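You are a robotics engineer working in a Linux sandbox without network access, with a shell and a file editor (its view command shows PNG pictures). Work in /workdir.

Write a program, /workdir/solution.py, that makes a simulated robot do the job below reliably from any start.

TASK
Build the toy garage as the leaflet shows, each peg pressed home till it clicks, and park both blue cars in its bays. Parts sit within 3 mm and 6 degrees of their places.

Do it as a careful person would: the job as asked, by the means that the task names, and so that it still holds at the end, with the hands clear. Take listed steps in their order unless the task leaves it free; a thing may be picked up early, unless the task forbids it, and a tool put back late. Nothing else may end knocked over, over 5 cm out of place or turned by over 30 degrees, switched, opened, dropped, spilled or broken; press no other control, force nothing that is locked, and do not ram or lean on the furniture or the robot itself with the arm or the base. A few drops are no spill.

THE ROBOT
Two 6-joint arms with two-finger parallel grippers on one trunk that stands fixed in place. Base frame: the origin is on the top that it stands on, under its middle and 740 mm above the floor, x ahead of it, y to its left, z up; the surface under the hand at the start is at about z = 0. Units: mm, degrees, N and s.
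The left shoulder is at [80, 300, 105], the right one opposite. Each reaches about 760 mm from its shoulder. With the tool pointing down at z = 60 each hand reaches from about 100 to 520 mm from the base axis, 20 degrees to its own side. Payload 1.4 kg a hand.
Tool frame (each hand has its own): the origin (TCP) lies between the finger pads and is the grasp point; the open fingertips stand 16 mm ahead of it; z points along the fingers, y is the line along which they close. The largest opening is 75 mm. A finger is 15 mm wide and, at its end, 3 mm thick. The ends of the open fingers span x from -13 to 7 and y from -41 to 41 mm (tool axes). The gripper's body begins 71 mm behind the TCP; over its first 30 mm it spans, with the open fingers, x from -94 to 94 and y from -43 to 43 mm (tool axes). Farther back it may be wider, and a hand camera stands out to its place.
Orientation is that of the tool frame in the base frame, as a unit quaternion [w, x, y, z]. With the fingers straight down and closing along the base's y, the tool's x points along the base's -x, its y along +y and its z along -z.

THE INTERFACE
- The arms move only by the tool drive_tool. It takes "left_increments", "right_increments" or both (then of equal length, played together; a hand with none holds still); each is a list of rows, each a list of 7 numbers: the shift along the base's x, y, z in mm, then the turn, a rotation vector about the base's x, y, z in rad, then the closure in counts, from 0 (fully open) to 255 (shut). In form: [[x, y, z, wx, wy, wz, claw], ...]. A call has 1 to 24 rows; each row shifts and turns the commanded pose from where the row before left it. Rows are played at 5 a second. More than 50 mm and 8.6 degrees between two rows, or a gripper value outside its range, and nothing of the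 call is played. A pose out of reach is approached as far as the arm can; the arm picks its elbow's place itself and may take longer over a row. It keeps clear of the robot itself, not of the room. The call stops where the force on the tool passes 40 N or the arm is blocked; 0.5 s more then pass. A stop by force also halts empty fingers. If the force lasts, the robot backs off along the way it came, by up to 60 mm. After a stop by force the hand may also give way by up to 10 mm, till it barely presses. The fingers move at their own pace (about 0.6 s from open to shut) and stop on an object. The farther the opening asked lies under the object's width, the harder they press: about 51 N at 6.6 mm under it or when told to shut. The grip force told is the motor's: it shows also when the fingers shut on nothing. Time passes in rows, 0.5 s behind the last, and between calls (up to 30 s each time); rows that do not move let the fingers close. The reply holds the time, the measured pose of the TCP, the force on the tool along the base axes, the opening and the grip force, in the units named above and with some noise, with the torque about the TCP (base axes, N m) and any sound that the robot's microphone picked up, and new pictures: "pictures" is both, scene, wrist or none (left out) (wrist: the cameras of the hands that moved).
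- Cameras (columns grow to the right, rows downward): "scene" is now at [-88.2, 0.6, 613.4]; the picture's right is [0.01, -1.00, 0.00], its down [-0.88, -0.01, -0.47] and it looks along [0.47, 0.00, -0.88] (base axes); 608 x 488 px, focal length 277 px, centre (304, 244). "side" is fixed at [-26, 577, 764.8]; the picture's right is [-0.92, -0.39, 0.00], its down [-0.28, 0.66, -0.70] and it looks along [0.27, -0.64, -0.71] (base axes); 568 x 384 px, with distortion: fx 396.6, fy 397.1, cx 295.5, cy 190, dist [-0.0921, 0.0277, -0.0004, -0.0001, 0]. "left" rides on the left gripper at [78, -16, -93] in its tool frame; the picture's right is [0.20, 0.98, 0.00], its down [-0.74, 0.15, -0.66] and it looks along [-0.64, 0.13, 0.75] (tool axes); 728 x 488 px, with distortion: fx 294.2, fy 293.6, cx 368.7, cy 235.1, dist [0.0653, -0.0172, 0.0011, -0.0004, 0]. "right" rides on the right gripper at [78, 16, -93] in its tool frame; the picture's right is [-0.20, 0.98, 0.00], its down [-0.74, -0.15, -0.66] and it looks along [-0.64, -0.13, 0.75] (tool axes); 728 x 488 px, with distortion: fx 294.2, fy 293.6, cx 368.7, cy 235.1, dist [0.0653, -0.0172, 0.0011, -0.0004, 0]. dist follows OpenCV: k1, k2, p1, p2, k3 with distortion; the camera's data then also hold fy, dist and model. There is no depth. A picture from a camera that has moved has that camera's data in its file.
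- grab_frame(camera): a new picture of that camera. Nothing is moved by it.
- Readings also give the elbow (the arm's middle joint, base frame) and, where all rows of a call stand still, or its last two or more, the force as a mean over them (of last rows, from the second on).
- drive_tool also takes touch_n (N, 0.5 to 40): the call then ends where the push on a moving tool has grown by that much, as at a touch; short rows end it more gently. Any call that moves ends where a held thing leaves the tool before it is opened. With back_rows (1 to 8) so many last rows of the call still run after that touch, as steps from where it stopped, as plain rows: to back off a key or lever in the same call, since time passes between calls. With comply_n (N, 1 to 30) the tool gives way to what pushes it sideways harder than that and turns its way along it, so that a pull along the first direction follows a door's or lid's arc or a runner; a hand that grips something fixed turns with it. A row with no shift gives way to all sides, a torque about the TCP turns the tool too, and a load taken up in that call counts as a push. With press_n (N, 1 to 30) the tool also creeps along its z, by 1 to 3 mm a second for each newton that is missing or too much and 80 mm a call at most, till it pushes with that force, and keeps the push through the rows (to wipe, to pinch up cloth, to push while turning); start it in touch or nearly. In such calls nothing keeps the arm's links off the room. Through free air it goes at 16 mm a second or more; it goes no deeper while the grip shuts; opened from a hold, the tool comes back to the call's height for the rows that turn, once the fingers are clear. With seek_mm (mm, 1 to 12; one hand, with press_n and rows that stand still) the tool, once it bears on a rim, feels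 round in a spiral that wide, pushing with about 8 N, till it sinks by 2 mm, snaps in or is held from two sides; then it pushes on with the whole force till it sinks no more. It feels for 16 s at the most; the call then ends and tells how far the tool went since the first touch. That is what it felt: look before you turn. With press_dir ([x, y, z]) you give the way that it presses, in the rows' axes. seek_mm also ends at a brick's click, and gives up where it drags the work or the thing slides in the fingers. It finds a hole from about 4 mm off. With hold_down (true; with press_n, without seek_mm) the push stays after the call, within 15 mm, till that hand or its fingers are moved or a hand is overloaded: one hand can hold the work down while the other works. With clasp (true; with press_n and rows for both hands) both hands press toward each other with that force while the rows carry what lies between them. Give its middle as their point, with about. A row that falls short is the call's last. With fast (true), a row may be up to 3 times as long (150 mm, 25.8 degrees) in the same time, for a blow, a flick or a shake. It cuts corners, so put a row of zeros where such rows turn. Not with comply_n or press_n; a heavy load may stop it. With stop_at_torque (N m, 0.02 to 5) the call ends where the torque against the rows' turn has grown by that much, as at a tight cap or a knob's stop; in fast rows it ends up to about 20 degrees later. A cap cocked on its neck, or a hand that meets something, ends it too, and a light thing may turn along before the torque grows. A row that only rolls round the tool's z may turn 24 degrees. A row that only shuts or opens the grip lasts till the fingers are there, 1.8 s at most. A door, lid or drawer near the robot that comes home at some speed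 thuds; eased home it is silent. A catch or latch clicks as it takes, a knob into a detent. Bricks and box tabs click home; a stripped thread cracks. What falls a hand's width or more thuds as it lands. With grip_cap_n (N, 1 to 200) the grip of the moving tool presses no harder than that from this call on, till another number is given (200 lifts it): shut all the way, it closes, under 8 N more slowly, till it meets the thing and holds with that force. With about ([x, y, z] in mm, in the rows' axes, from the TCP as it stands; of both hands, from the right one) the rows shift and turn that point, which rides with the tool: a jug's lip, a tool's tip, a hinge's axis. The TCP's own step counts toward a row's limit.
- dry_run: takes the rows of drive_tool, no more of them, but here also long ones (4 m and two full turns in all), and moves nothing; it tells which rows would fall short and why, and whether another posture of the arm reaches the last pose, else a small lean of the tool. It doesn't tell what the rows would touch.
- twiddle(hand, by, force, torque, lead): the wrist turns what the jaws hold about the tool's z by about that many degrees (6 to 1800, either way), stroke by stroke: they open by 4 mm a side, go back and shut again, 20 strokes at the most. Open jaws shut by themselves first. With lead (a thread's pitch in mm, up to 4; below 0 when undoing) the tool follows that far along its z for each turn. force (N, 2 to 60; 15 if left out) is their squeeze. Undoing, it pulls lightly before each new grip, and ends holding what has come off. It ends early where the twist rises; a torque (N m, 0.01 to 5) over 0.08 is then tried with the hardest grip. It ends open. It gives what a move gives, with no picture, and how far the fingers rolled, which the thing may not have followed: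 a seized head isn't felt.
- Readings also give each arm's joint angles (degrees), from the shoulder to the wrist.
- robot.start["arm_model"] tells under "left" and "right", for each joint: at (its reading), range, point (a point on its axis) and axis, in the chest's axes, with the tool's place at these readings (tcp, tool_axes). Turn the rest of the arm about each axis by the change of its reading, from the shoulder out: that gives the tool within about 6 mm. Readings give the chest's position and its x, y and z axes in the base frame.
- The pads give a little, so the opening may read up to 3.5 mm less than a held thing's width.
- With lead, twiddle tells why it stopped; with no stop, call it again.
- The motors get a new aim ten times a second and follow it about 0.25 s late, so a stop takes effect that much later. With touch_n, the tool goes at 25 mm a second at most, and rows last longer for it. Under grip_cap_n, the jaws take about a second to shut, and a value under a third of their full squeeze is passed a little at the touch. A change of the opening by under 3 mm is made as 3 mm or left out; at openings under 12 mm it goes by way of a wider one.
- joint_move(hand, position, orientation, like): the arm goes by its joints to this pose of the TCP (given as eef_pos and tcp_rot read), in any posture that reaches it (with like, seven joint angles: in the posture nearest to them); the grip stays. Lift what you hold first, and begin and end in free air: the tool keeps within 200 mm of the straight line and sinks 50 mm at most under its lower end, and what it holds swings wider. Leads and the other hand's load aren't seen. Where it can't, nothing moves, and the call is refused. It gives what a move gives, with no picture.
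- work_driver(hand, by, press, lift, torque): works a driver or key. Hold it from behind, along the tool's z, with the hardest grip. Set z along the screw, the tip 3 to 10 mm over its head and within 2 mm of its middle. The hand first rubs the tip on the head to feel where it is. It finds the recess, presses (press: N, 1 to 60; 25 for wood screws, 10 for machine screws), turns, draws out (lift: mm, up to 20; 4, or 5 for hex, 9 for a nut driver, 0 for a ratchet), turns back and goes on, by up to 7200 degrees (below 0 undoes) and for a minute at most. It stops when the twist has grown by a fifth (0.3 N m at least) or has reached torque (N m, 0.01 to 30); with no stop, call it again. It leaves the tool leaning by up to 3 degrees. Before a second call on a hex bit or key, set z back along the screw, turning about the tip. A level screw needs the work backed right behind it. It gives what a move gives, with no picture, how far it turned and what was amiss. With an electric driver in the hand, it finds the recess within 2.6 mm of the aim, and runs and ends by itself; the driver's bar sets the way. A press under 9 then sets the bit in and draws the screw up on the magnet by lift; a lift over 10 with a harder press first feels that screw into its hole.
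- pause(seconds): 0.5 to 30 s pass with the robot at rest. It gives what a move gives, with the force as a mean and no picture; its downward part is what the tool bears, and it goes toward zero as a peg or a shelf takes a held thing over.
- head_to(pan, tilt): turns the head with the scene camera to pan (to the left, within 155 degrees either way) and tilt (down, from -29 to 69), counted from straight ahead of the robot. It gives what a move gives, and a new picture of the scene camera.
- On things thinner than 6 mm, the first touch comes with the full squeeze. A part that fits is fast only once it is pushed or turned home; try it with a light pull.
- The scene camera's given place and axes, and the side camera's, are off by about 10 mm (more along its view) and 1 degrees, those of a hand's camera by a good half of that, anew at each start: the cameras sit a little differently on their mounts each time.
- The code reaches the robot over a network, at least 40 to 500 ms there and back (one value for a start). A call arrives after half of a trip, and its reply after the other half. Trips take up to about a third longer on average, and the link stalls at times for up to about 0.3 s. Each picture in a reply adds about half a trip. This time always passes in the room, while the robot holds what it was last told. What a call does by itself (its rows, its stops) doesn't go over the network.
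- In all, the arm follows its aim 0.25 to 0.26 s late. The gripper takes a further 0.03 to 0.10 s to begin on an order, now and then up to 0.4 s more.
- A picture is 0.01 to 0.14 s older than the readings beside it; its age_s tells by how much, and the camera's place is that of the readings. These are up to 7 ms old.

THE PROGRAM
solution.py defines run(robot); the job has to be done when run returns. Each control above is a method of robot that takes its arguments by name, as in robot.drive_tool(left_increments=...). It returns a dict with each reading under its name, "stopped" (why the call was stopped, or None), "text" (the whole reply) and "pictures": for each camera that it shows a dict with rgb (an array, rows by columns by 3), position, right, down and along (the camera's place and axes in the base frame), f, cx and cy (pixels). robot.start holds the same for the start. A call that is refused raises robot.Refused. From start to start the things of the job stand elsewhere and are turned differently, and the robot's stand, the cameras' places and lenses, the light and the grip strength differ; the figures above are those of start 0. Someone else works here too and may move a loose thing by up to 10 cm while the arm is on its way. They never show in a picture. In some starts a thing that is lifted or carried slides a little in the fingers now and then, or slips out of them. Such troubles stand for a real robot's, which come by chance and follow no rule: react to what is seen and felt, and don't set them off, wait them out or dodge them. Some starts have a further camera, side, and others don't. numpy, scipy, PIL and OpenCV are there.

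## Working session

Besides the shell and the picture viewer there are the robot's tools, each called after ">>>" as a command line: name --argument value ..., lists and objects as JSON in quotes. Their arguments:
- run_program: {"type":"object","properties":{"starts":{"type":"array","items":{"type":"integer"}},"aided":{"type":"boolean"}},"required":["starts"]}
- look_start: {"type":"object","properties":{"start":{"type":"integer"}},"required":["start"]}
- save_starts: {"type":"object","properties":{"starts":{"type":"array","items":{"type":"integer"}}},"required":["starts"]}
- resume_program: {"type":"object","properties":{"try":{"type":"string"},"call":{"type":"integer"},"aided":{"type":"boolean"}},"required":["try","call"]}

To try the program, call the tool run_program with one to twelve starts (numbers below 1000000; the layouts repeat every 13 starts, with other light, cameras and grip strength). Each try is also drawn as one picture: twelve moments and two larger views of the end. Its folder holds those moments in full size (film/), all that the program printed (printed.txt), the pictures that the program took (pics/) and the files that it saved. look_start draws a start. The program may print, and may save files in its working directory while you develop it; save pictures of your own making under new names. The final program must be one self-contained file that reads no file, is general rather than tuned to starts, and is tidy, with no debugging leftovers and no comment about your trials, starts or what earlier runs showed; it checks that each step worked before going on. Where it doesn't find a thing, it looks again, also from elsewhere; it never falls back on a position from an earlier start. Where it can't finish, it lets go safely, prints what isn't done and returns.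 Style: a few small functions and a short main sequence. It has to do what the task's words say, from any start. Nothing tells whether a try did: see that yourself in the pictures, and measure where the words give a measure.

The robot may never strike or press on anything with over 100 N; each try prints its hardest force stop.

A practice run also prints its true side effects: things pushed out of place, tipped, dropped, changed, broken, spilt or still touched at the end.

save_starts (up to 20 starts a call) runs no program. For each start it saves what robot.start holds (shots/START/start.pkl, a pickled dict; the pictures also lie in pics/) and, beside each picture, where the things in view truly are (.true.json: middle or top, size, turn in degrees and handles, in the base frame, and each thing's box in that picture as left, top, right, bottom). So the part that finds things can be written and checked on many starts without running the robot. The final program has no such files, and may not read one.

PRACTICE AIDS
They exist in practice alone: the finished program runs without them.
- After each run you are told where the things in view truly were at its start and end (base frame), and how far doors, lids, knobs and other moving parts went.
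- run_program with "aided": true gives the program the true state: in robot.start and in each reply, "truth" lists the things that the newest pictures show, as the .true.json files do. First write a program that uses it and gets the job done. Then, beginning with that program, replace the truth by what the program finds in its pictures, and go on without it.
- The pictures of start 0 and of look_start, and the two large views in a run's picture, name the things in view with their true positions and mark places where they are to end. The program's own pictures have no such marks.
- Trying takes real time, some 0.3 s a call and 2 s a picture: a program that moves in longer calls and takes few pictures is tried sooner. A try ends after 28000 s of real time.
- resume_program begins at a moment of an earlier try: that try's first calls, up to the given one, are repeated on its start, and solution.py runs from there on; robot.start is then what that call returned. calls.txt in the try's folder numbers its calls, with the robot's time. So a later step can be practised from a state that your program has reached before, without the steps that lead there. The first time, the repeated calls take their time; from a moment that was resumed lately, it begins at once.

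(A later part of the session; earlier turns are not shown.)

```bash
cd /workdir; wc -l src/*.py; ls dev tmp | head -150
```

```text
    86 src/a_geom.py
   203 src/b_parts.py
   208 src/c_arm.py
   272 src/d_view.py
   159 src/e_find.py
   162 src/f_room.py
   157 src/g_plan.py
   180 src/h_survey.py
   425 src/i_skills.py
    77 src/j_main.py
  1929 total
dev:
__pycache__
brief.sh
cam.py
core.py
drv.py
dv.py
full.py
geo.py
kin.py
models.py
moved.py
plan.py
plot.py
q1.py
q2.py
q3.py
q4.py
sim.py
t1.py
t10.py
t11.py
t12.py
t13.py
t14.py
t15.py
t16.py
t17.py
t18.py
t19.py
t2.py
t20.py
t21.py
t22.py
t3.py
t30.py
t31.py
t32.py
t33.py
t34.py
t35.py
t36.py
t37.py
t38.py
t4.py
t5.py
t6.py
t7.py
t8.py
t9.py
t_a.py
t_b.py
t_c.py
t_d.py
t_e.py
t_f.py
t_g.py
t_h.py
t_i.py
u1.py
u10.py
u11.py
u2.py
u3.py
u4.py
u5.py
u6.py
u7.py
u8.py
u9.py
why.py

tmp:
a.png
a.py
a.txt
b.txt
b0.pkl
b1.pkl
b11.pkl
b12.pkl
b2.pkl
b3.pkl
b4.pkl
b5.pkl
b6.pkl
b7.pkl
b8.pkl
b9.pkl
bv.pkl
cal.pkl
cal2.pkl
dry.npy
e1.py
ed.py
f1.txt
f2.txt
fing.pkl
k.py
l.png
leaf.png
m.jpg
m.png
m0.png
m1.png
m11.png
m12.png
m2.png
m3.png
m4.png
m5.png
m6.png
m7.png
m8.png
m9.png
m9s.png
mem.txt
mounts.pkl
o1.txt
o9.txt
pairs.pkl
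parts.pkl
parts2.pkl
r.png
src_ctx6
sv0.pkl
t30_a.pkl
t30_b.pkl
t32_refs.pkl
t33_lita.pkl
t33_litb.pkl
t33_xa.pkl
t33_xb.pkl
t35.pkl
tr0.png
tr1.png
tr11.png
tr12.png
tr2.png
tr3.png
tr4.png
tr5.png
tr6.png
tr7.png
tr8.png
tr9.png
u3_0.pkl
u3_11.pkl
u3_2.pkl
u3_6.pkl
```

```bash
cd /workdir; cat src/a_geom.py src/b_parts.py
```

```text
"""Builds the toy garage as its leaflet shows, with two soft arms and their hand cameras."""
import copy

import cv2
import numpy as np
from scipy.spatial import ConvexHull
from scipy.spatial.transform import Rotation

X, Y, Z = 0, 1, 2
EYE = np.eye(4)


def dbg(*a): print(*a, flush=True)  #dbg
def dbg_drive(*a): pass  #dbg
def dbg_view(*a): pass  #dbg
def dbg_load(*a): pass  #dbg
def dbg_mark(*a): pass  #dbg
def dbg_state(*a): pass  #dbg
class Trouble(Exception):
    """A step did not work out."""


# ---------------------------------------------------------------- poses (4 x 4, mm and degrees, also in stacks)

def shift(x, y=0.0, z=0.0):
    pose = np.tile(EYE, np.broadcast(x, y, z).shape + (1, 1))
    pose[..., X, 3], pose[..., Y, 3], pose[..., Z, 3] = x, y, z
    return pose


def turn(axis, degrees):
    angle, i, j = np.radians(degrees), (axis + 1) % 3, (axis + 2) % 3
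    pose = np.tile(EYE, np.shape(angle) + (1, 1))
    pose[..., i, i] = pose[..., j, j] = np.cos(angle)
    pose[..., j, i], pose[..., i, j] = np.sin(angle), -np.sin(angle)
    return pose


def twist(six):
    """The pose given by a shift and a rotation vector."""
    six = np.asarray(six, float)
    pose = shift(six[..., 0], six[..., 1], six[..., 2])
    pose[..., :3, :3] = Rotation.from_rotvec(np.radians(six[..., 3:])).as_matrix()
    return pose


def rotvec(pose):
    return np.degrees(Rotation.from_matrix(pose[..., :3, :3]).as_rotvec())


def inv(pose):
    return np.linalg.inv(pose)


def apply(pose, points):
    points = np.asarray(points, float)
    moved = np.atleast_2d(points) @ np.swapaxes(pose[..., :3, :3], -1, -2) + pose[..., None, :3, 3]
    return moved[..., 0, :] if points.ndim == 1 else moved


def norm(vectors):
    return np.linalg.norm(vectors, axis=-1)


def unit(vectors):
    return vectors / (norm(vectors)[..., None] + 1e-12)


def adjoint(pose):
    """Maps a small twist in the axes of a pose to the same motion about the origin (turn in rad)."""
    rot, rad = pose[:3, :3], np.radians(1)
    return np.block([[rot, np.cross(pose[:3, 3], rot.T).T * rad], [np.zeros((3, 3)), rot * rad]])


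def between(start, end, shares):
    """Poses on the straight way from start to end."""
    poses = twist(np.outer(shares, np.r_[0, 0, 0, rotvec(end @ inv(start))])) @ start
    poses[:, :3, 3] = start[:3, 3] + np.outer(shares, end[:3, 3] - start[:3, 3])
    return poses


def raised(pose, height):
    return shift(0, 0, height) @ pose


def six(M): return np.r_[M[:3,3],rotvec(M)]  #dbg
# ---------------------------------------------------------------- the kit, as convex solids (origin: middle of the foot)

RED, ORANGE, YELLOW, GREEN, BLUE, BROWN, LIGHT, SLATE, DARK, GREY = range(10)
SIGHTS = unit(np.array([(np.cos(2.4 * k), np.sin(2.4 * k), np.tan(np.arcsin(k / 80))) for k in range(-79, 80)]))


def block(length, width, low, high, x=0, y=0):
    return [(x + i * length / 2, y + j * width / 2, z) for i in (-1, 1) for j in (-1, 1) for z in (low, high)]


def lathe(profile, x=0, y=0):
    return [(x + r * np.cos(a), y + r * np.sin(a), z) for r, z in profile for a in np.arange(16) * np.pi / 8]


def prism(side, width, y=0):
    return [(x, y + j * width / 2, z) for x, z in side for j in (-1, 1)]


def peg(length, width, low, high, x, y):
    return block(length, width, low, high - 2, x, y) + block(length - 2.2, width - 2.2, low, high, x, y), GREY, 0


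def paint(length, width, z, x, y, colour=LIGHT):
    return block(length, width, z, z + 0.1, x, y), colour, 0


class Solids:
    """A union of convex bodies."""

    def __init__(self, bodies):
        planes = [np.unique(ConvexHull(body).equations.round(5) + 0.0, axis=0) for body in bodies]
        self.first = np.cumsum([0] + [len(p) for p in planes[:-1]])
        self.planes = np.concatenate(planes).astype(np.float32)

    def distance(self, points):
        """How far the points lie outside, or less."""
        heights = points.astype(np.float32) @ self.planes[:, :3].T + self.planes[:, 3]
        return np.maximum.reduceat(heights, self.first, axis=-1).min(-1)

    def hides(self, points, eye):
        rate = (points - eye) @ self.planes[:, :3].T
        share = -(self.planes[:, :3] @ eye + self.planes[:, 3] + 0.05) / np.where(abs(rate) < 1e-9, 1e-9, rate)
        enters = np.maximum.reduceat(np.where(rate < 0, share, -9), self.first, axis=1)
        leaves = np.minimum.reduceat(np.where(rate < 0, 9, share), self.first, axis=1)
        return ((enters < leaves) & (enters < 0.999) & (leaves > 0)).any(1)


def edge_samples(corners, step):
    """Points along the edges of a convex body: place, direction and the two faces' normals."""
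    hull, samples, walked = ConvexHull(corners), [], step / 2
    for i, neighbours in enumerate(hull.neighbors):
        for j in neighbours[neighbours > i]:
            faces = hull.equations[[i, j], :3]
            if faces[0] @ faces[1] < 0.9999:
                a, b = hull.points[np.intersect1d(hull.simplices[i], hull.simplices[j])]
                length = norm(b - a)
                for s in np.arange(walked % step, length, step):
                    if length < 4 or 0.8 < s < length - 0.8:
                        samples.append([a + (b - a) * s / length, (b - a) / length, *faces])
                walked -= length
    return np.reshape(samples, (-1, 4, 3))


class Shape:
    """One kind of part.

    bodies: (corners, colour, radius of the edges); symmetry: turns about z that leave it as it is;
    rests: directions that can point down; key: a point within its first body;
    grips: (point, closing direction, width, cost); depths: (how far beyond the TCP that point may lie, cost);
    socket: where it takes its peg; step: spacing of the edge samples.
    """

    def __init__(self, name, bodies, key, grips=(), depths=((3, 0),), socket=(0, 0, 0), symmetry=1, rests=(), step=2.0):
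        self.name, self.key, self.grips, self.depths, self.socket = name, np.array(key, float), grips, depths, socket
        self.turns = turn(Z, np.arange(symmetry) * 360 / symmetry)
        thick = [np.ptp(corners, axis=0).min() > 0.2 for corners, _, _ in bodies]
        solid = [body for body, is_thick in zip(bodies, thick) if is_thick]
        self.solids = Solids([corners for corners, _, _ in solid])
        self.corners = np.concatenate([corners for corners, _, _ in solid])
        low, high = self.corners.min(0), self.corners.max(0)
        self.size, self.centre, self.tint = high - low, (low + high) / 2, bodies[0][1]
        self.radius = norm(self.corners - self.centre).max()
        self.box = np.array(block(*self.size[:2], 0, high[Z]))
        self.rests = [self.resting(down) for down in [(0, 0, -1), *rests]]
        samples = [edge_samples(b[0], step if is_thick else 2.5 * step) for b, is_thick in zip(bodies, thick)]
        body = np.repeat(np.arange(len(bodies)), [len(s) for s in samples])
        samples = np.concatenate(samples)
        keep = np.random.default_rng(0).permutation(np.flatnonzero(self.solids.distance(samples[:, 0]) > -0.2))
        self.points, self.along, self.face1, self.face2 = samples[keep].transpose(1, 0, 2)
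        self.colour, self.bevel = (np.array([b[k] for b in bodies])[body[keep]] for k in (1, 2))
        self.painted = ~np.array(thick)[body[keep]]
        self.outward = unit(self.face1 + self.face2)
        self.seam = np.zeros(len(keep), bool)
        for corners, colour, _ in solid:
            self.seam |= (self.colour == colour) & (Solids([corners]).distance(self.points + self.outward * 0.5) < 0.1)
        self.depth = np.array([min(w for w in np.ptp(b[0], axis=0) if w > 0.2) / 2 for b in bodies])[body[keep]]
        self.middles, self.tints = np.array([np.mean(b[0], 0) for b in bodies]), np.array([b[1] for b in bodies])
        self.stakes = np.array([np.ptp(b[0], axis=0)[:2].min() for b in bodies[1:]] + [0])[np.arange(len(bodies)) - 1]
        self.outlines = np.array([self.outline(sight) for sight in SIGHTS])

    def outline(self, sight):
        """The samples at which a colour ends, seen from that direction."""
        k = np.flatnonzero((self.face1 @ sight * (self.face2 @ sight) < 0) & ~self.seam & (self.colour != GREY))[:240]
        return np.resize(k[~self.solids.hides(self.points[k], self.centre + 1000 * sight)], 160)

    def resting(self, down):
        """The pose in which it rests on z = 0 with that direction down, its key point over the origin."""
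        down = unit(np.array(down, float))
        axis = unit(np.cross(down, [0, 0, -1])) if abs(down[Z]) < 1 - 1e-6 else np.array([1, 0, 0])
        pose = twist(np.r_[0, 0, 0, axis * np.degrees(np.arccos(-down[Z]))])
        key = apply(pose, self.key)
        return shift(-key[X], -key[Y], -apply(pose, self.corners)[:, Z].min()) @ pose


BOTH = (-1, 1)
ALONG, ACROSS, UPRIGHT = np.eye(3)
TIP = (11, 0.8)
WEDGE = [(-60.3, 0), (60.3, 0), (60.3, 5.7), (-60.3, 82)]
WHEEL = [(6.5 * np.cos(a), 6.5 + 6.5 * np.sin(a)) for a in np.arange(16) * np.pi / 8]
BASE_PEGS = [*[peg(10, 10, 14, 24, x, 68 * s) for x in (-122, 0) for s in BOTH],
             peg(11, 5, 14, 23, -85, 0), peg(11, 5, 14, 23, -37, 0), peg(24, 10, 14, 23, 45.4, 0)]
DECK_PEGS = [peg(5, 11, 6, 15, -62, 0), *[peg(7, 7, 6, 15, -62, 41 * s) for s in BOTH],
             *[peg(30, 3.5, 6, 14, 0, 73 * s) for s in BOTH]]

BASE = Shape('base', [(block(280, 170, 0, 14), SLATE, 1.5), paint(123.5, 34.4, 14, -69.7, 0), *BASE_PEGS,
                      *[paint(17.2, 3.7, 14, 29.45 * k - 120.3, 52.8 * s) for k in range(9) for s in BOTH]],
             key=(80, 0, 12), step=4)
DECK = Shape('deck', [(block(150, 164, 0, 6), GREEN, 1), (block(56, 10, 6, 21.7), LIGHT, 1), *DECK_PEGS,
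                      *[(lathe([(4.7, 6), (4.7, 6.1)], 61 * i, 68 * j), GREY, 0) for i in BOTH for j in BOTH],
                      *[paint(76, 1.4, 6, 0, 34 * i + 20.4 * j) for i in BOTH for j in BOTH],
                      *[paint(1.4, 42, 6, 37.65 * j, 34 * i) for i in BOTH for j in BOTH]],
             key=(52, 0, 5), grips=[((x, 0, 15), ACROSS, 10, abs(x) / 15) for x in (-18, 0, 18)], depths=[(10, 0)], step=4)
RAMP = Shape('ramp', [(prism([*WEDGE[:2], (60.3, 1), (-60.3, 75.5)], 47.6), ORANGE, 0),
                      *[(prism(WEDGE, 3, 22.5 * s), ORANGE, 0) for s in BOTH]],
             key=(-25, 0, 25), socket=(-30.7, 0, 0), depths=[(3, 0), (10, 0.3)], step=3,
             grips=[*[((x, 0, z), ACROSS, 48, cost) for x, z, cost in ((-30, 35, 0), (-45, 58, 0.5), (-18, 42, 0.2), (-3, 32, 0.5))],
                    *[((15, y, 16.5), unit(np.array([0.278, 0, 0.96])), 42, 1) for y in (-6, 6)]],
             rests=[(0, 1, 0), (0, -1, 0), (-1, 0, 0), (76.3, 0, 120.6)])
PILLAR = Shape('pillar', [(block(18, 18, 0, 70), RED, 1), (lathe([(3.8, 70), (3.8, 80.6), (3.1, 82)]), RED, 0)],
               key=(0, 0, 35), grips=[((0, 0, z), way, 18, 0) for z in (20, 54) for way in (ALONG, ACROSS)],
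               depths=[(3, 0), TIP], symmetry=4, rests=[(0, 1, 0)])
PUMP = Shape('pump', [(block(22.8, 15.9, 39, 45), RED, 1.8), (block(22, 15, 0, 39), LIGHT, 1.5),
                      *[(block(3, 3.9, 14, 32, 12.1 * s), DARK, 1.2) for s in BOTH],
                      *[(block(14, 0.1, 24.8, 34, 0, 7.55 * s), DARK, 0) for s in BOTH]],
             key=(0, 0, 42), depths=[(3, 0), TIP, (16, 2.5)], symmetry=2,
             grips=[((0, 0, 31), ACROSS, 16, 0), ((0, 0, 11), ACROSS, 15, 0.3), ((0, 0, 41), ALONG, 23, 0.5),
                    ((0, 0, 6), ALONG, 22, 0.3), ((0, 0, 23), ALONG, 27, 1), ((0, 0, 22.5), UPRIGHT, 45, 1)],
             rests=[(0, 1, -0.01), (1, 0, -0.17), (0, 0, 1)], step=1.5)
LAMP = Shape('lamp', [(block(13.8, 13.8, 0, 18), DARK, 0.7), (lathe([(3.8, 18), (2.9, 52.4)]), DARK, 0),
                      (lathe([(4.1, 52.4), (7.55, 57.6), (7.55, 63.5), (3.1, 67.5)]), LIGHT, 0)],
             key=(0, 0, 9), depths=[(9, 0), (12, 0.3)], symmetry=4, rests=[(0, 1, -0.01)], step=1.5,
             grips=[((0, 0, z), way, width, cost) for z, width, cost in ((12, 14, 0), (60, 15, 3)) for way in (ALONG, ACROSS)])
SIGN = Shape('sign', [(block(4, 28, 35.2, 63), BLUE, 0.8), (block(13, 19, 0, 15.7), BLUE, 0.8),
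                      (block(3.6, 5.8, 15.7, 35.2), GREY, 0)],
             key=(0, 10, 49), depths=[(9, 0), (12.5, 0.3)], symmetry=2, rests=[(1, 0, 0.095), (0, 1, -0.13)], step=1.5,
             grips=[((0, 0, 10.5), ALONG, 13, 0), ((0, 0, 10.5), ACROSS, 19, 0.3), ((0, 0, 50), ALONG, 4, 1),
                    ((0, 0, 50), ACROSS, 28, 2)])
RAIL = Shape('railing', [(block(40, 9, 0, 11), YELLOW, 0.5), (block(90, 8.6, 19.2, 24), YELLOW, 0.5),
                         *[(block(6, 8.6, 11, 19.2, 14 * s), YELLOW, 0.5) for s in BOTH],
                         *[(block(6, 8.6, 0, 19.2, 42.1 * s), YELLOW, 0.5) for s in BOTH]],
             key=(0, 0, 5.5), depths=[(3, 0), (9, 0), (13, 0.5)], symmetry=2, rests=[(0, 1, 0), (0, 0, 1)],
             grips=[((0, 0, 14), ACROSS, 9, 0), *[((x, 0, 15), ACROSS, 9, 1) for x in (-40, 40)],
                    *[((x, 0, 12), UPRIGHT, 24, 0.5) for x in (-42, -14, 14, 42)]])
CAR = Shape('car', [(prism([(-33, 4), (33, 4), (33, 17), (-13.8, 17.4), (-33, 14)], 29.3), BLUE, 2),
                    (prism([(-11, 17), (25, 17), (13, 25), (-4, 25)], 23.8), DARK, 1),
                    (block(19, 25.2, 25, 26, 4.4), YELLOW, 0.4),
                    *[(prism([(x + 20.1 * i, z) for x, z in WHEEL], 4, 14 * j), DARK, 0.5) for i in BOTH for j in BOTH]],
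            key=(-22, 0, 11), depths=[(8, 0), (14, 1)], rests=[(0, 1, 0), (0, -1, 0), (0, 0, 1)],
            grips=[((0, 0, 11), ACROSS, 30, 0), *[((x, 0, 10), ACROSS, 32, 1) for x in (-21, 21)], ((4, 0, 15), UPRIGHT, 26, 2)])


def tray(length, width):
    return Shape('tray', [(block(length - 6, width - 6, 0, 1), BROWN, 0),
                          *[(block(3, width - 6, 0, 10.5, s * (length - 3) / 2), BROWN, 1) for s in BOTH],
                          *[(block(length - 6, 3, 0, 10.5, 0, s * (width - 3) / 2), BROWN, 1) for s in BOTH]],
                 key=(0, 0, 0.5), step=10)


TRAYS = [tray(312, 254), tray(312, 220)]


class Part:
    """A thing whose place is given in the frame of its carrier: the table (None), an arm's tool or the base."""

    def __init__(self, shape, place):
        self.shape, self.place, self.carrier, self.source = shape, place, None, place

    def attach(self, carrier):
        self.place, self.carrier = inv(carrier.pose) @ self.pose if carrier else self.pose, carrier

    @property
    def pose(self):
        return self.carrier.pose @ self.place if self.carrier else self.place

    @property
    def centre(self):
        return apply(self.pose, self.shape.centre)

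    @property
    def lowest(self):
        return apply(self.pose, self.shape.corners)[:, Z].min()
```

```bash
cd /workdir; cat src/c_arm.py
```

```text
# ---------------------------------------------------------------- the arms

JOINT_AXES = (Z, Y, Y, Y, Z, X)
LINKS = [EYE, shift(20, 0, 105), shift(0, 0, 264) @ turn(Y, -90), shift(245, 0, 60), shift(74), EYE]
FLANGE = shift(166.3, 0, -44) @ turn(Y, 90)
JOINT_LOW, JOINT_HIGH = np.array([[-145, -85, 28, -85, -84, -114], [145, 112, 170, 85, 84, 114]])
LEAN = 20
BACKLASH = np.array([0.15, 0, 0, 0, 0, 0.1])
FRICTION = np.array([0.33, 0.3, 0.27, 0.6, 0.67, 0.58])  # how far a joint without load rests behind its command
JERK = np.array([0.11, 0.15, 0.15, 0.18, 0.12, 0.12])  # how far a small step of a joint may go amiss
TOUCH = 4.5  # a force that tells of contact
STIFFNESS = np.array([80e3, 80e3, 80e3, 10e3, 10e3, 10e3])  # N mm per rad
JOINT_SETS = np.arange(64)[:, None] >> np.arange(6) & 1
CAMERA_TURN = {1: (-34.34, -27.99, 74.71), -1: (-29.5, -36.21, 96.8)}


def chain(root, q):
    """The frames of the six joints and of the tool."""
    frames = [root]
    for k, (link, axis) in enumerate(zip(LINKS, JOINT_AXES)):
        frames.append(frames[-1] @ link @ turn(axis, q[..., k]))
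    return frames[1:] + [frames[-1] @ FLANGE]


def unchain(root, tool):
    """The joint angles for a pose of the tool; NaN where the arm is too short."""
    tool = inv(root) @ tool
    x, z = tool[..., :3, X], tool[..., :3, Z]
    wrist = tool[..., :3, 3] - 44 * x - 166.3 * z
    swing = np.arctan2(wrist[..., Y], wrist[..., X])
    cos, sin = np.cos(swing), np.sin(swing)
    sideways = np.arcsin(np.clip(cos * z[..., Y] - sin * z[..., X], -1, 1))
    pitch = np.arctan2(-z[..., Z], cos * z[..., X] + sin * z[..., Y])
    out, up = norm(wrist[..., :2]) - 20 - 74 * np.cos(pitch), wrist[..., Z] - 105 + 74 * np.sin(pitch)
    forearm = np.hypot(245, 60)
    bend = (out ** 2 + up ** 2 - 264 ** 2 - forearm ** 2) / (2 * 264 * forearm)
    bend = np.arccos(np.where(abs(bend) <= 1, bend, np.nan))
    shoulder = np.arctan2(out, up) - np.arctan2(forearm * np.sin(bend), 264 + forearm * np.cos(bend))
    elbow = bend + np.arctan2(60, 245)
    across = np.stack([-sin * np.cos(pitch), cos * np.cos(pitch), 0 * pitch], -1)
    upward = np.stack([cos * np.sin(pitch), sin * np.sin(pitch), np.cos(pitch)], -1)
    roll = np.arctan2((np.cross(upward, z) * x).sum(-1), -(upward * x).sum(-1))
    return np.degrees(np.stack([swing, shoulder, elbow, pitch + np.pi / 2 - shoulder - elbow, sideways, roll], -1))


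def slack_of(q):
    """Degrees left to the nearest joint limit; negative where there is no such posture."""
    return np.nan_to_num(np.minimum(q - JOINT_LOW, JOINT_HIGH - q), nan=-99).min(-1)


def jacobian(frames, point):
    """The shift of a point on the tool and the tool's turn, per degree of each joint (joints in rows)."""
    axes = np.stack([frame[..., :3, axis] for frame, axis in zip(frames, JOINT_AXES)], -2)
    levers = point[..., None, :] - np.stack([frame[..., :3, 3] for frame in frames[:6]], -2)
    return np.concatenate([np.radians(np.cross(axes, levers)), axes], -1)


def strain(frames, point, force):
    """How far each joint's command has to lead, so that the point pushes with that force."""
    return np.degrees(np.degrees(jacobian(frames, point)[..., :3] @ force) / STIFFNESS)


class Arm:
    """One arm. Joint angles are those it reads; poses are true ones, as far as its errors are known.

    errors: the twist of its foot, the offsets of its joints and the twist of its camera about the TCP;
    drift: a further correction, which holds only near the present posture.
    """

    def __init__(self, robot, name, side):
        self.robot, self.name, self.side = robot, name, side
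        self.foot = shift(60, 300 * side, 0)
        self.mount = twist([78, -16 * side, -93, *CAMERA_TURN[side]])
        self.errors, self.drift, self.sag, self.rubbing = np.zeros(18), EYE, np.zeros(6), FRICTION
        self.claw, self.heard, self.lagging = 0, '', None
        self.load, self.grasp, self.leeway = None, EYE, 75
        self.take(robot.start)
        self.aim = self.q

    def take(self, reply):
        """Notes the readings of a reply."""
        a, s = reply[self.name + '_joint angles'], -self.side
        pose = chain(self.foot, np.array([s * a[0], a[1], a[3], a[4], s * (90 - a[5]), s * a[6]]))[-1]
        told = shift(*reply[self.name + '_eef_pos'])
        told[:3, :3] = Rotation.from_quat(np.roll(reply[self.name + '_tcp_rot'], -1)).as_matrix()
        told[:3, :3] = between(pose, told, [0.5])[0, :3, :3]
        self.q = unchain(self.foot, told)
        self.lagging = np.clip(self.q if self.lagging is None else self.lagging, self.q - BACKLASH, self.q + BACKLASH)
        self.gap, self.force = reply[self.name + '_gripper_width'], np.array(reply[self.name + '_ft_force'])
        self.picture = reply['pictures'].get(self.name)

    def frames(self, q):
        return chain(self.drift @ self.foot @ twist(self.errors[:6]), q + self.errors[6:12])

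    def solve(self, tool, most_lean=0):
        """The joint angles for a pose. Where the wrist cannot bend so far, the tool leans out by up to so many degrees."""
        root, lean = self.drift @ self.foot @ twist(self.errors[:6]), 0
        q = unchain(root, tool) - self.errors[6:12]
        for _ in range(3 if np.any(most_lean) else 0):
            lean = np.clip(lean + 0.7 * np.nan_to_num(q[..., 3] - JOINT_HIGH[3] + 1), 0, most_lean)
            swing, leaning = turn(Z, np.nan_to_num(q[..., 0])), tool.copy()
            leaning[..., :3, :3] = (swing @ turn(Y, -lean) @ inv(swing) @ tool)[..., :3, :3]
            q = unchain(root, leaning) - self.errors[6:12]
        return q

    @property
    def pose(self):
        return self.frames(self.lagging)[-1]

    @property
    def camera(self):
        """The camera's pose in the tool's frame."""
        return twist(self.errors[12:]) @ self.mount

    def friction(self, q):
        """How far each joint rests behind its command; the arm's own weight adds to it."""
        frames = chain(self.foot, q)
        return self.rubbing + abs(strain(frames, apply(frames[3], (30, 0, 0)), 28 * UPRIGHT)) * [0, 0.12, 0.12, 0.12, 0, 0]

    def spaced(self, postures, pace):
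        """The way through the postures, in steps of at most pace mm; a low pace also keeps the joints slow."""
        way = [postures[0]]
        for q in postures[1:]:
            poses = chain(self.foot, np.linspace(way[-1], q, 9))[-1]
            far = norm(np.diff(poses[:, :3, 3], axis=0)).max() / pace
            turned = norm(rotvec(poses[1:] @ inv(poses[:-1]))).max() / min(7.5, pace / 4)
            count = int(max(8 * far, 8 * turned, abs(q - way[-1]).max() / (pace / 10) ** 2))
            way += list(np.linspace(way[-1], q, count + 2)[1:])
        return np.array(way)

    def drive(self, aims=(), still=1, **options):
        """Takes the command through these joint angles, then rests for some rows."""
        way = self.spaced([self.aim, *np.clip(np.reshape(aims, (-1, 6)), JOINT_LOW - 2.7, JOINT_HIGH + 2.7)], 45)
        way = np.r_[way, np.tile(way[-1], (still, 1))]
        poses = chain(self.foot, way)[-1]
        steps = np.c_[np.diff(poses[:, :3, 3], axis=0), np.radians(rotvec(poses[1:] @ inv(poses[:-1])))]
        for k in range(0, len(steps), 24):
            rows = {self.name + '_increments': [[*map(float, step), int(self.claw)] for step in steps[k:k + 24]]}
            try:
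                if np.ptp(way[k:k + 25], axis=0).max() > 3 and 'fall short' in self.robot.dry_run(**rows)['text']:
                    raise Trouble(f'the {self.name} arm cannot go that way')
                reply = self.robot.drive_tool(**rows, **options)
            except self.robot.Refused as refusal:
                raise Trouble(f'the {self.name} arm refuses: {refusal}')
            self.take(reply)
            self.heard += reply.get('heard', '')
            dbg_drive(self, rows, options, reply)  #dbg
            self.aim = self.q if reply['stopped'] else way[:k + 25][-1]
            if reply['stopped']:
                raise Trouble(f'the {self.name} arm was stopped: {reply["stopped"]}')

    def learn(self, heading):
        """Notes how far the joints that have just run this way rest behind their command."""
        if norm(self.force) < TOUCH:
            surprise = abs(heading) * (self.aim - self.q - self.sag - heading * self.friction(self.q))
            self.sag = self.sag + 0.4 * surprise
            self.rubbing = np.clip(self.rubbing + 0.08 * heading * surprise, FRICTION - 0.3, FRICTION + 0.5)

    def follow(self, postures, pace):
        """Moves through the postures, each joint's command leading by what its friction and load take."""
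        way = self.spaced([self.lagging, *postures], pace)
        heading = np.clip(np.diff(way, axis=0) / 0.05, -1, 1)
        self.drive(way[1:] + self.sag + heading * (self.friction(way[1:]) + BACKLASH), 2)
        self.learn(heading[-1] * (abs(way[-1] - way[-5:][0]) > 0.5))

    def line(self, tool, must=True):
        """Moves straight to a pose, or, unless it must get there, as far toward it as the joints allow."""
        count = int(norm(tool[:3, 3] - self.pose[:3, 3]) / 8) + 1
        way = self.solve(between(self.pose, tool, np.arange(1, count + 1) / count), LEAN)
        way = way[np.minimum.accumulate(slack_of(way)) > -3]
        if must and len(way) < count:
            raise Trouble(f'the {self.name} arm cannot reach so far')
        if len(way):
            self.follow(way, 12)

    def settle(self, tool, point, allowed, slant=(0, 0), tries=3):
        """Works off what friction has left of a move, by those joints that spoil least when they jerk.

        allowed: how far the point (given in the tool's frame) and the turn may be off, along the world's axes;
        slant: the shift along x and y that may go with each mm of height.
        """
        gauge = np.diag(1 / np.array(allowed, float))
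        gauge[Z, :2] = -np.divide(slant, allowed[:2])
        for _ in range(tries):
            here = apply(self.pose, point)
            miss = np.r_[apply(tool, point) - here, rotvec(tool @ inv(self.pose))] @ gauge
            slopes = jacobian(self.frames(self.lagging), here) @ gauge * JOINT_SETS[..., None]
            steps = np.linalg.solve(slopes @ slopes.swapaxes(1, 2) + 0.02 * np.eye(6), (slopes @ miss)[..., None])[..., 0]
            jerks = JERK * [1, 1, max(1, (75 / self.q[2]) ** 2), 1, 1, 1]
            left = ((miss - (steps[:, None] @ slopes)[:, 0]) ** 2).sum(1) + (slopes ** 2).sum(2) @ jerks ** 2
            if left[0] < max(1, left.min() + 0.3) or norm(self.force) > TOUCH:
                break
            step = steps[left.argmin()]
            heading = np.sign(step)
            step = step + (self.lagging - self.q + heading * BACKLASH) * abs(heading)
            lead, before = self.aim - self.q - self.sag, self.q
            taut = self.q + self.sag + heading * np.maximum(self.friction(self.q), heading * lead)
            self.drive([taut, taut + step / 2, taut + step], 3)
            self.learn(heading * (heading * (self.q - before) > 0.25))

    def relax(self):
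        self.drive([self.q + self.sag])

    def open(self, gap):
        self.claw = np.clip(round(255 - gap * 3.37), 0, 255)
        self.drive()
```

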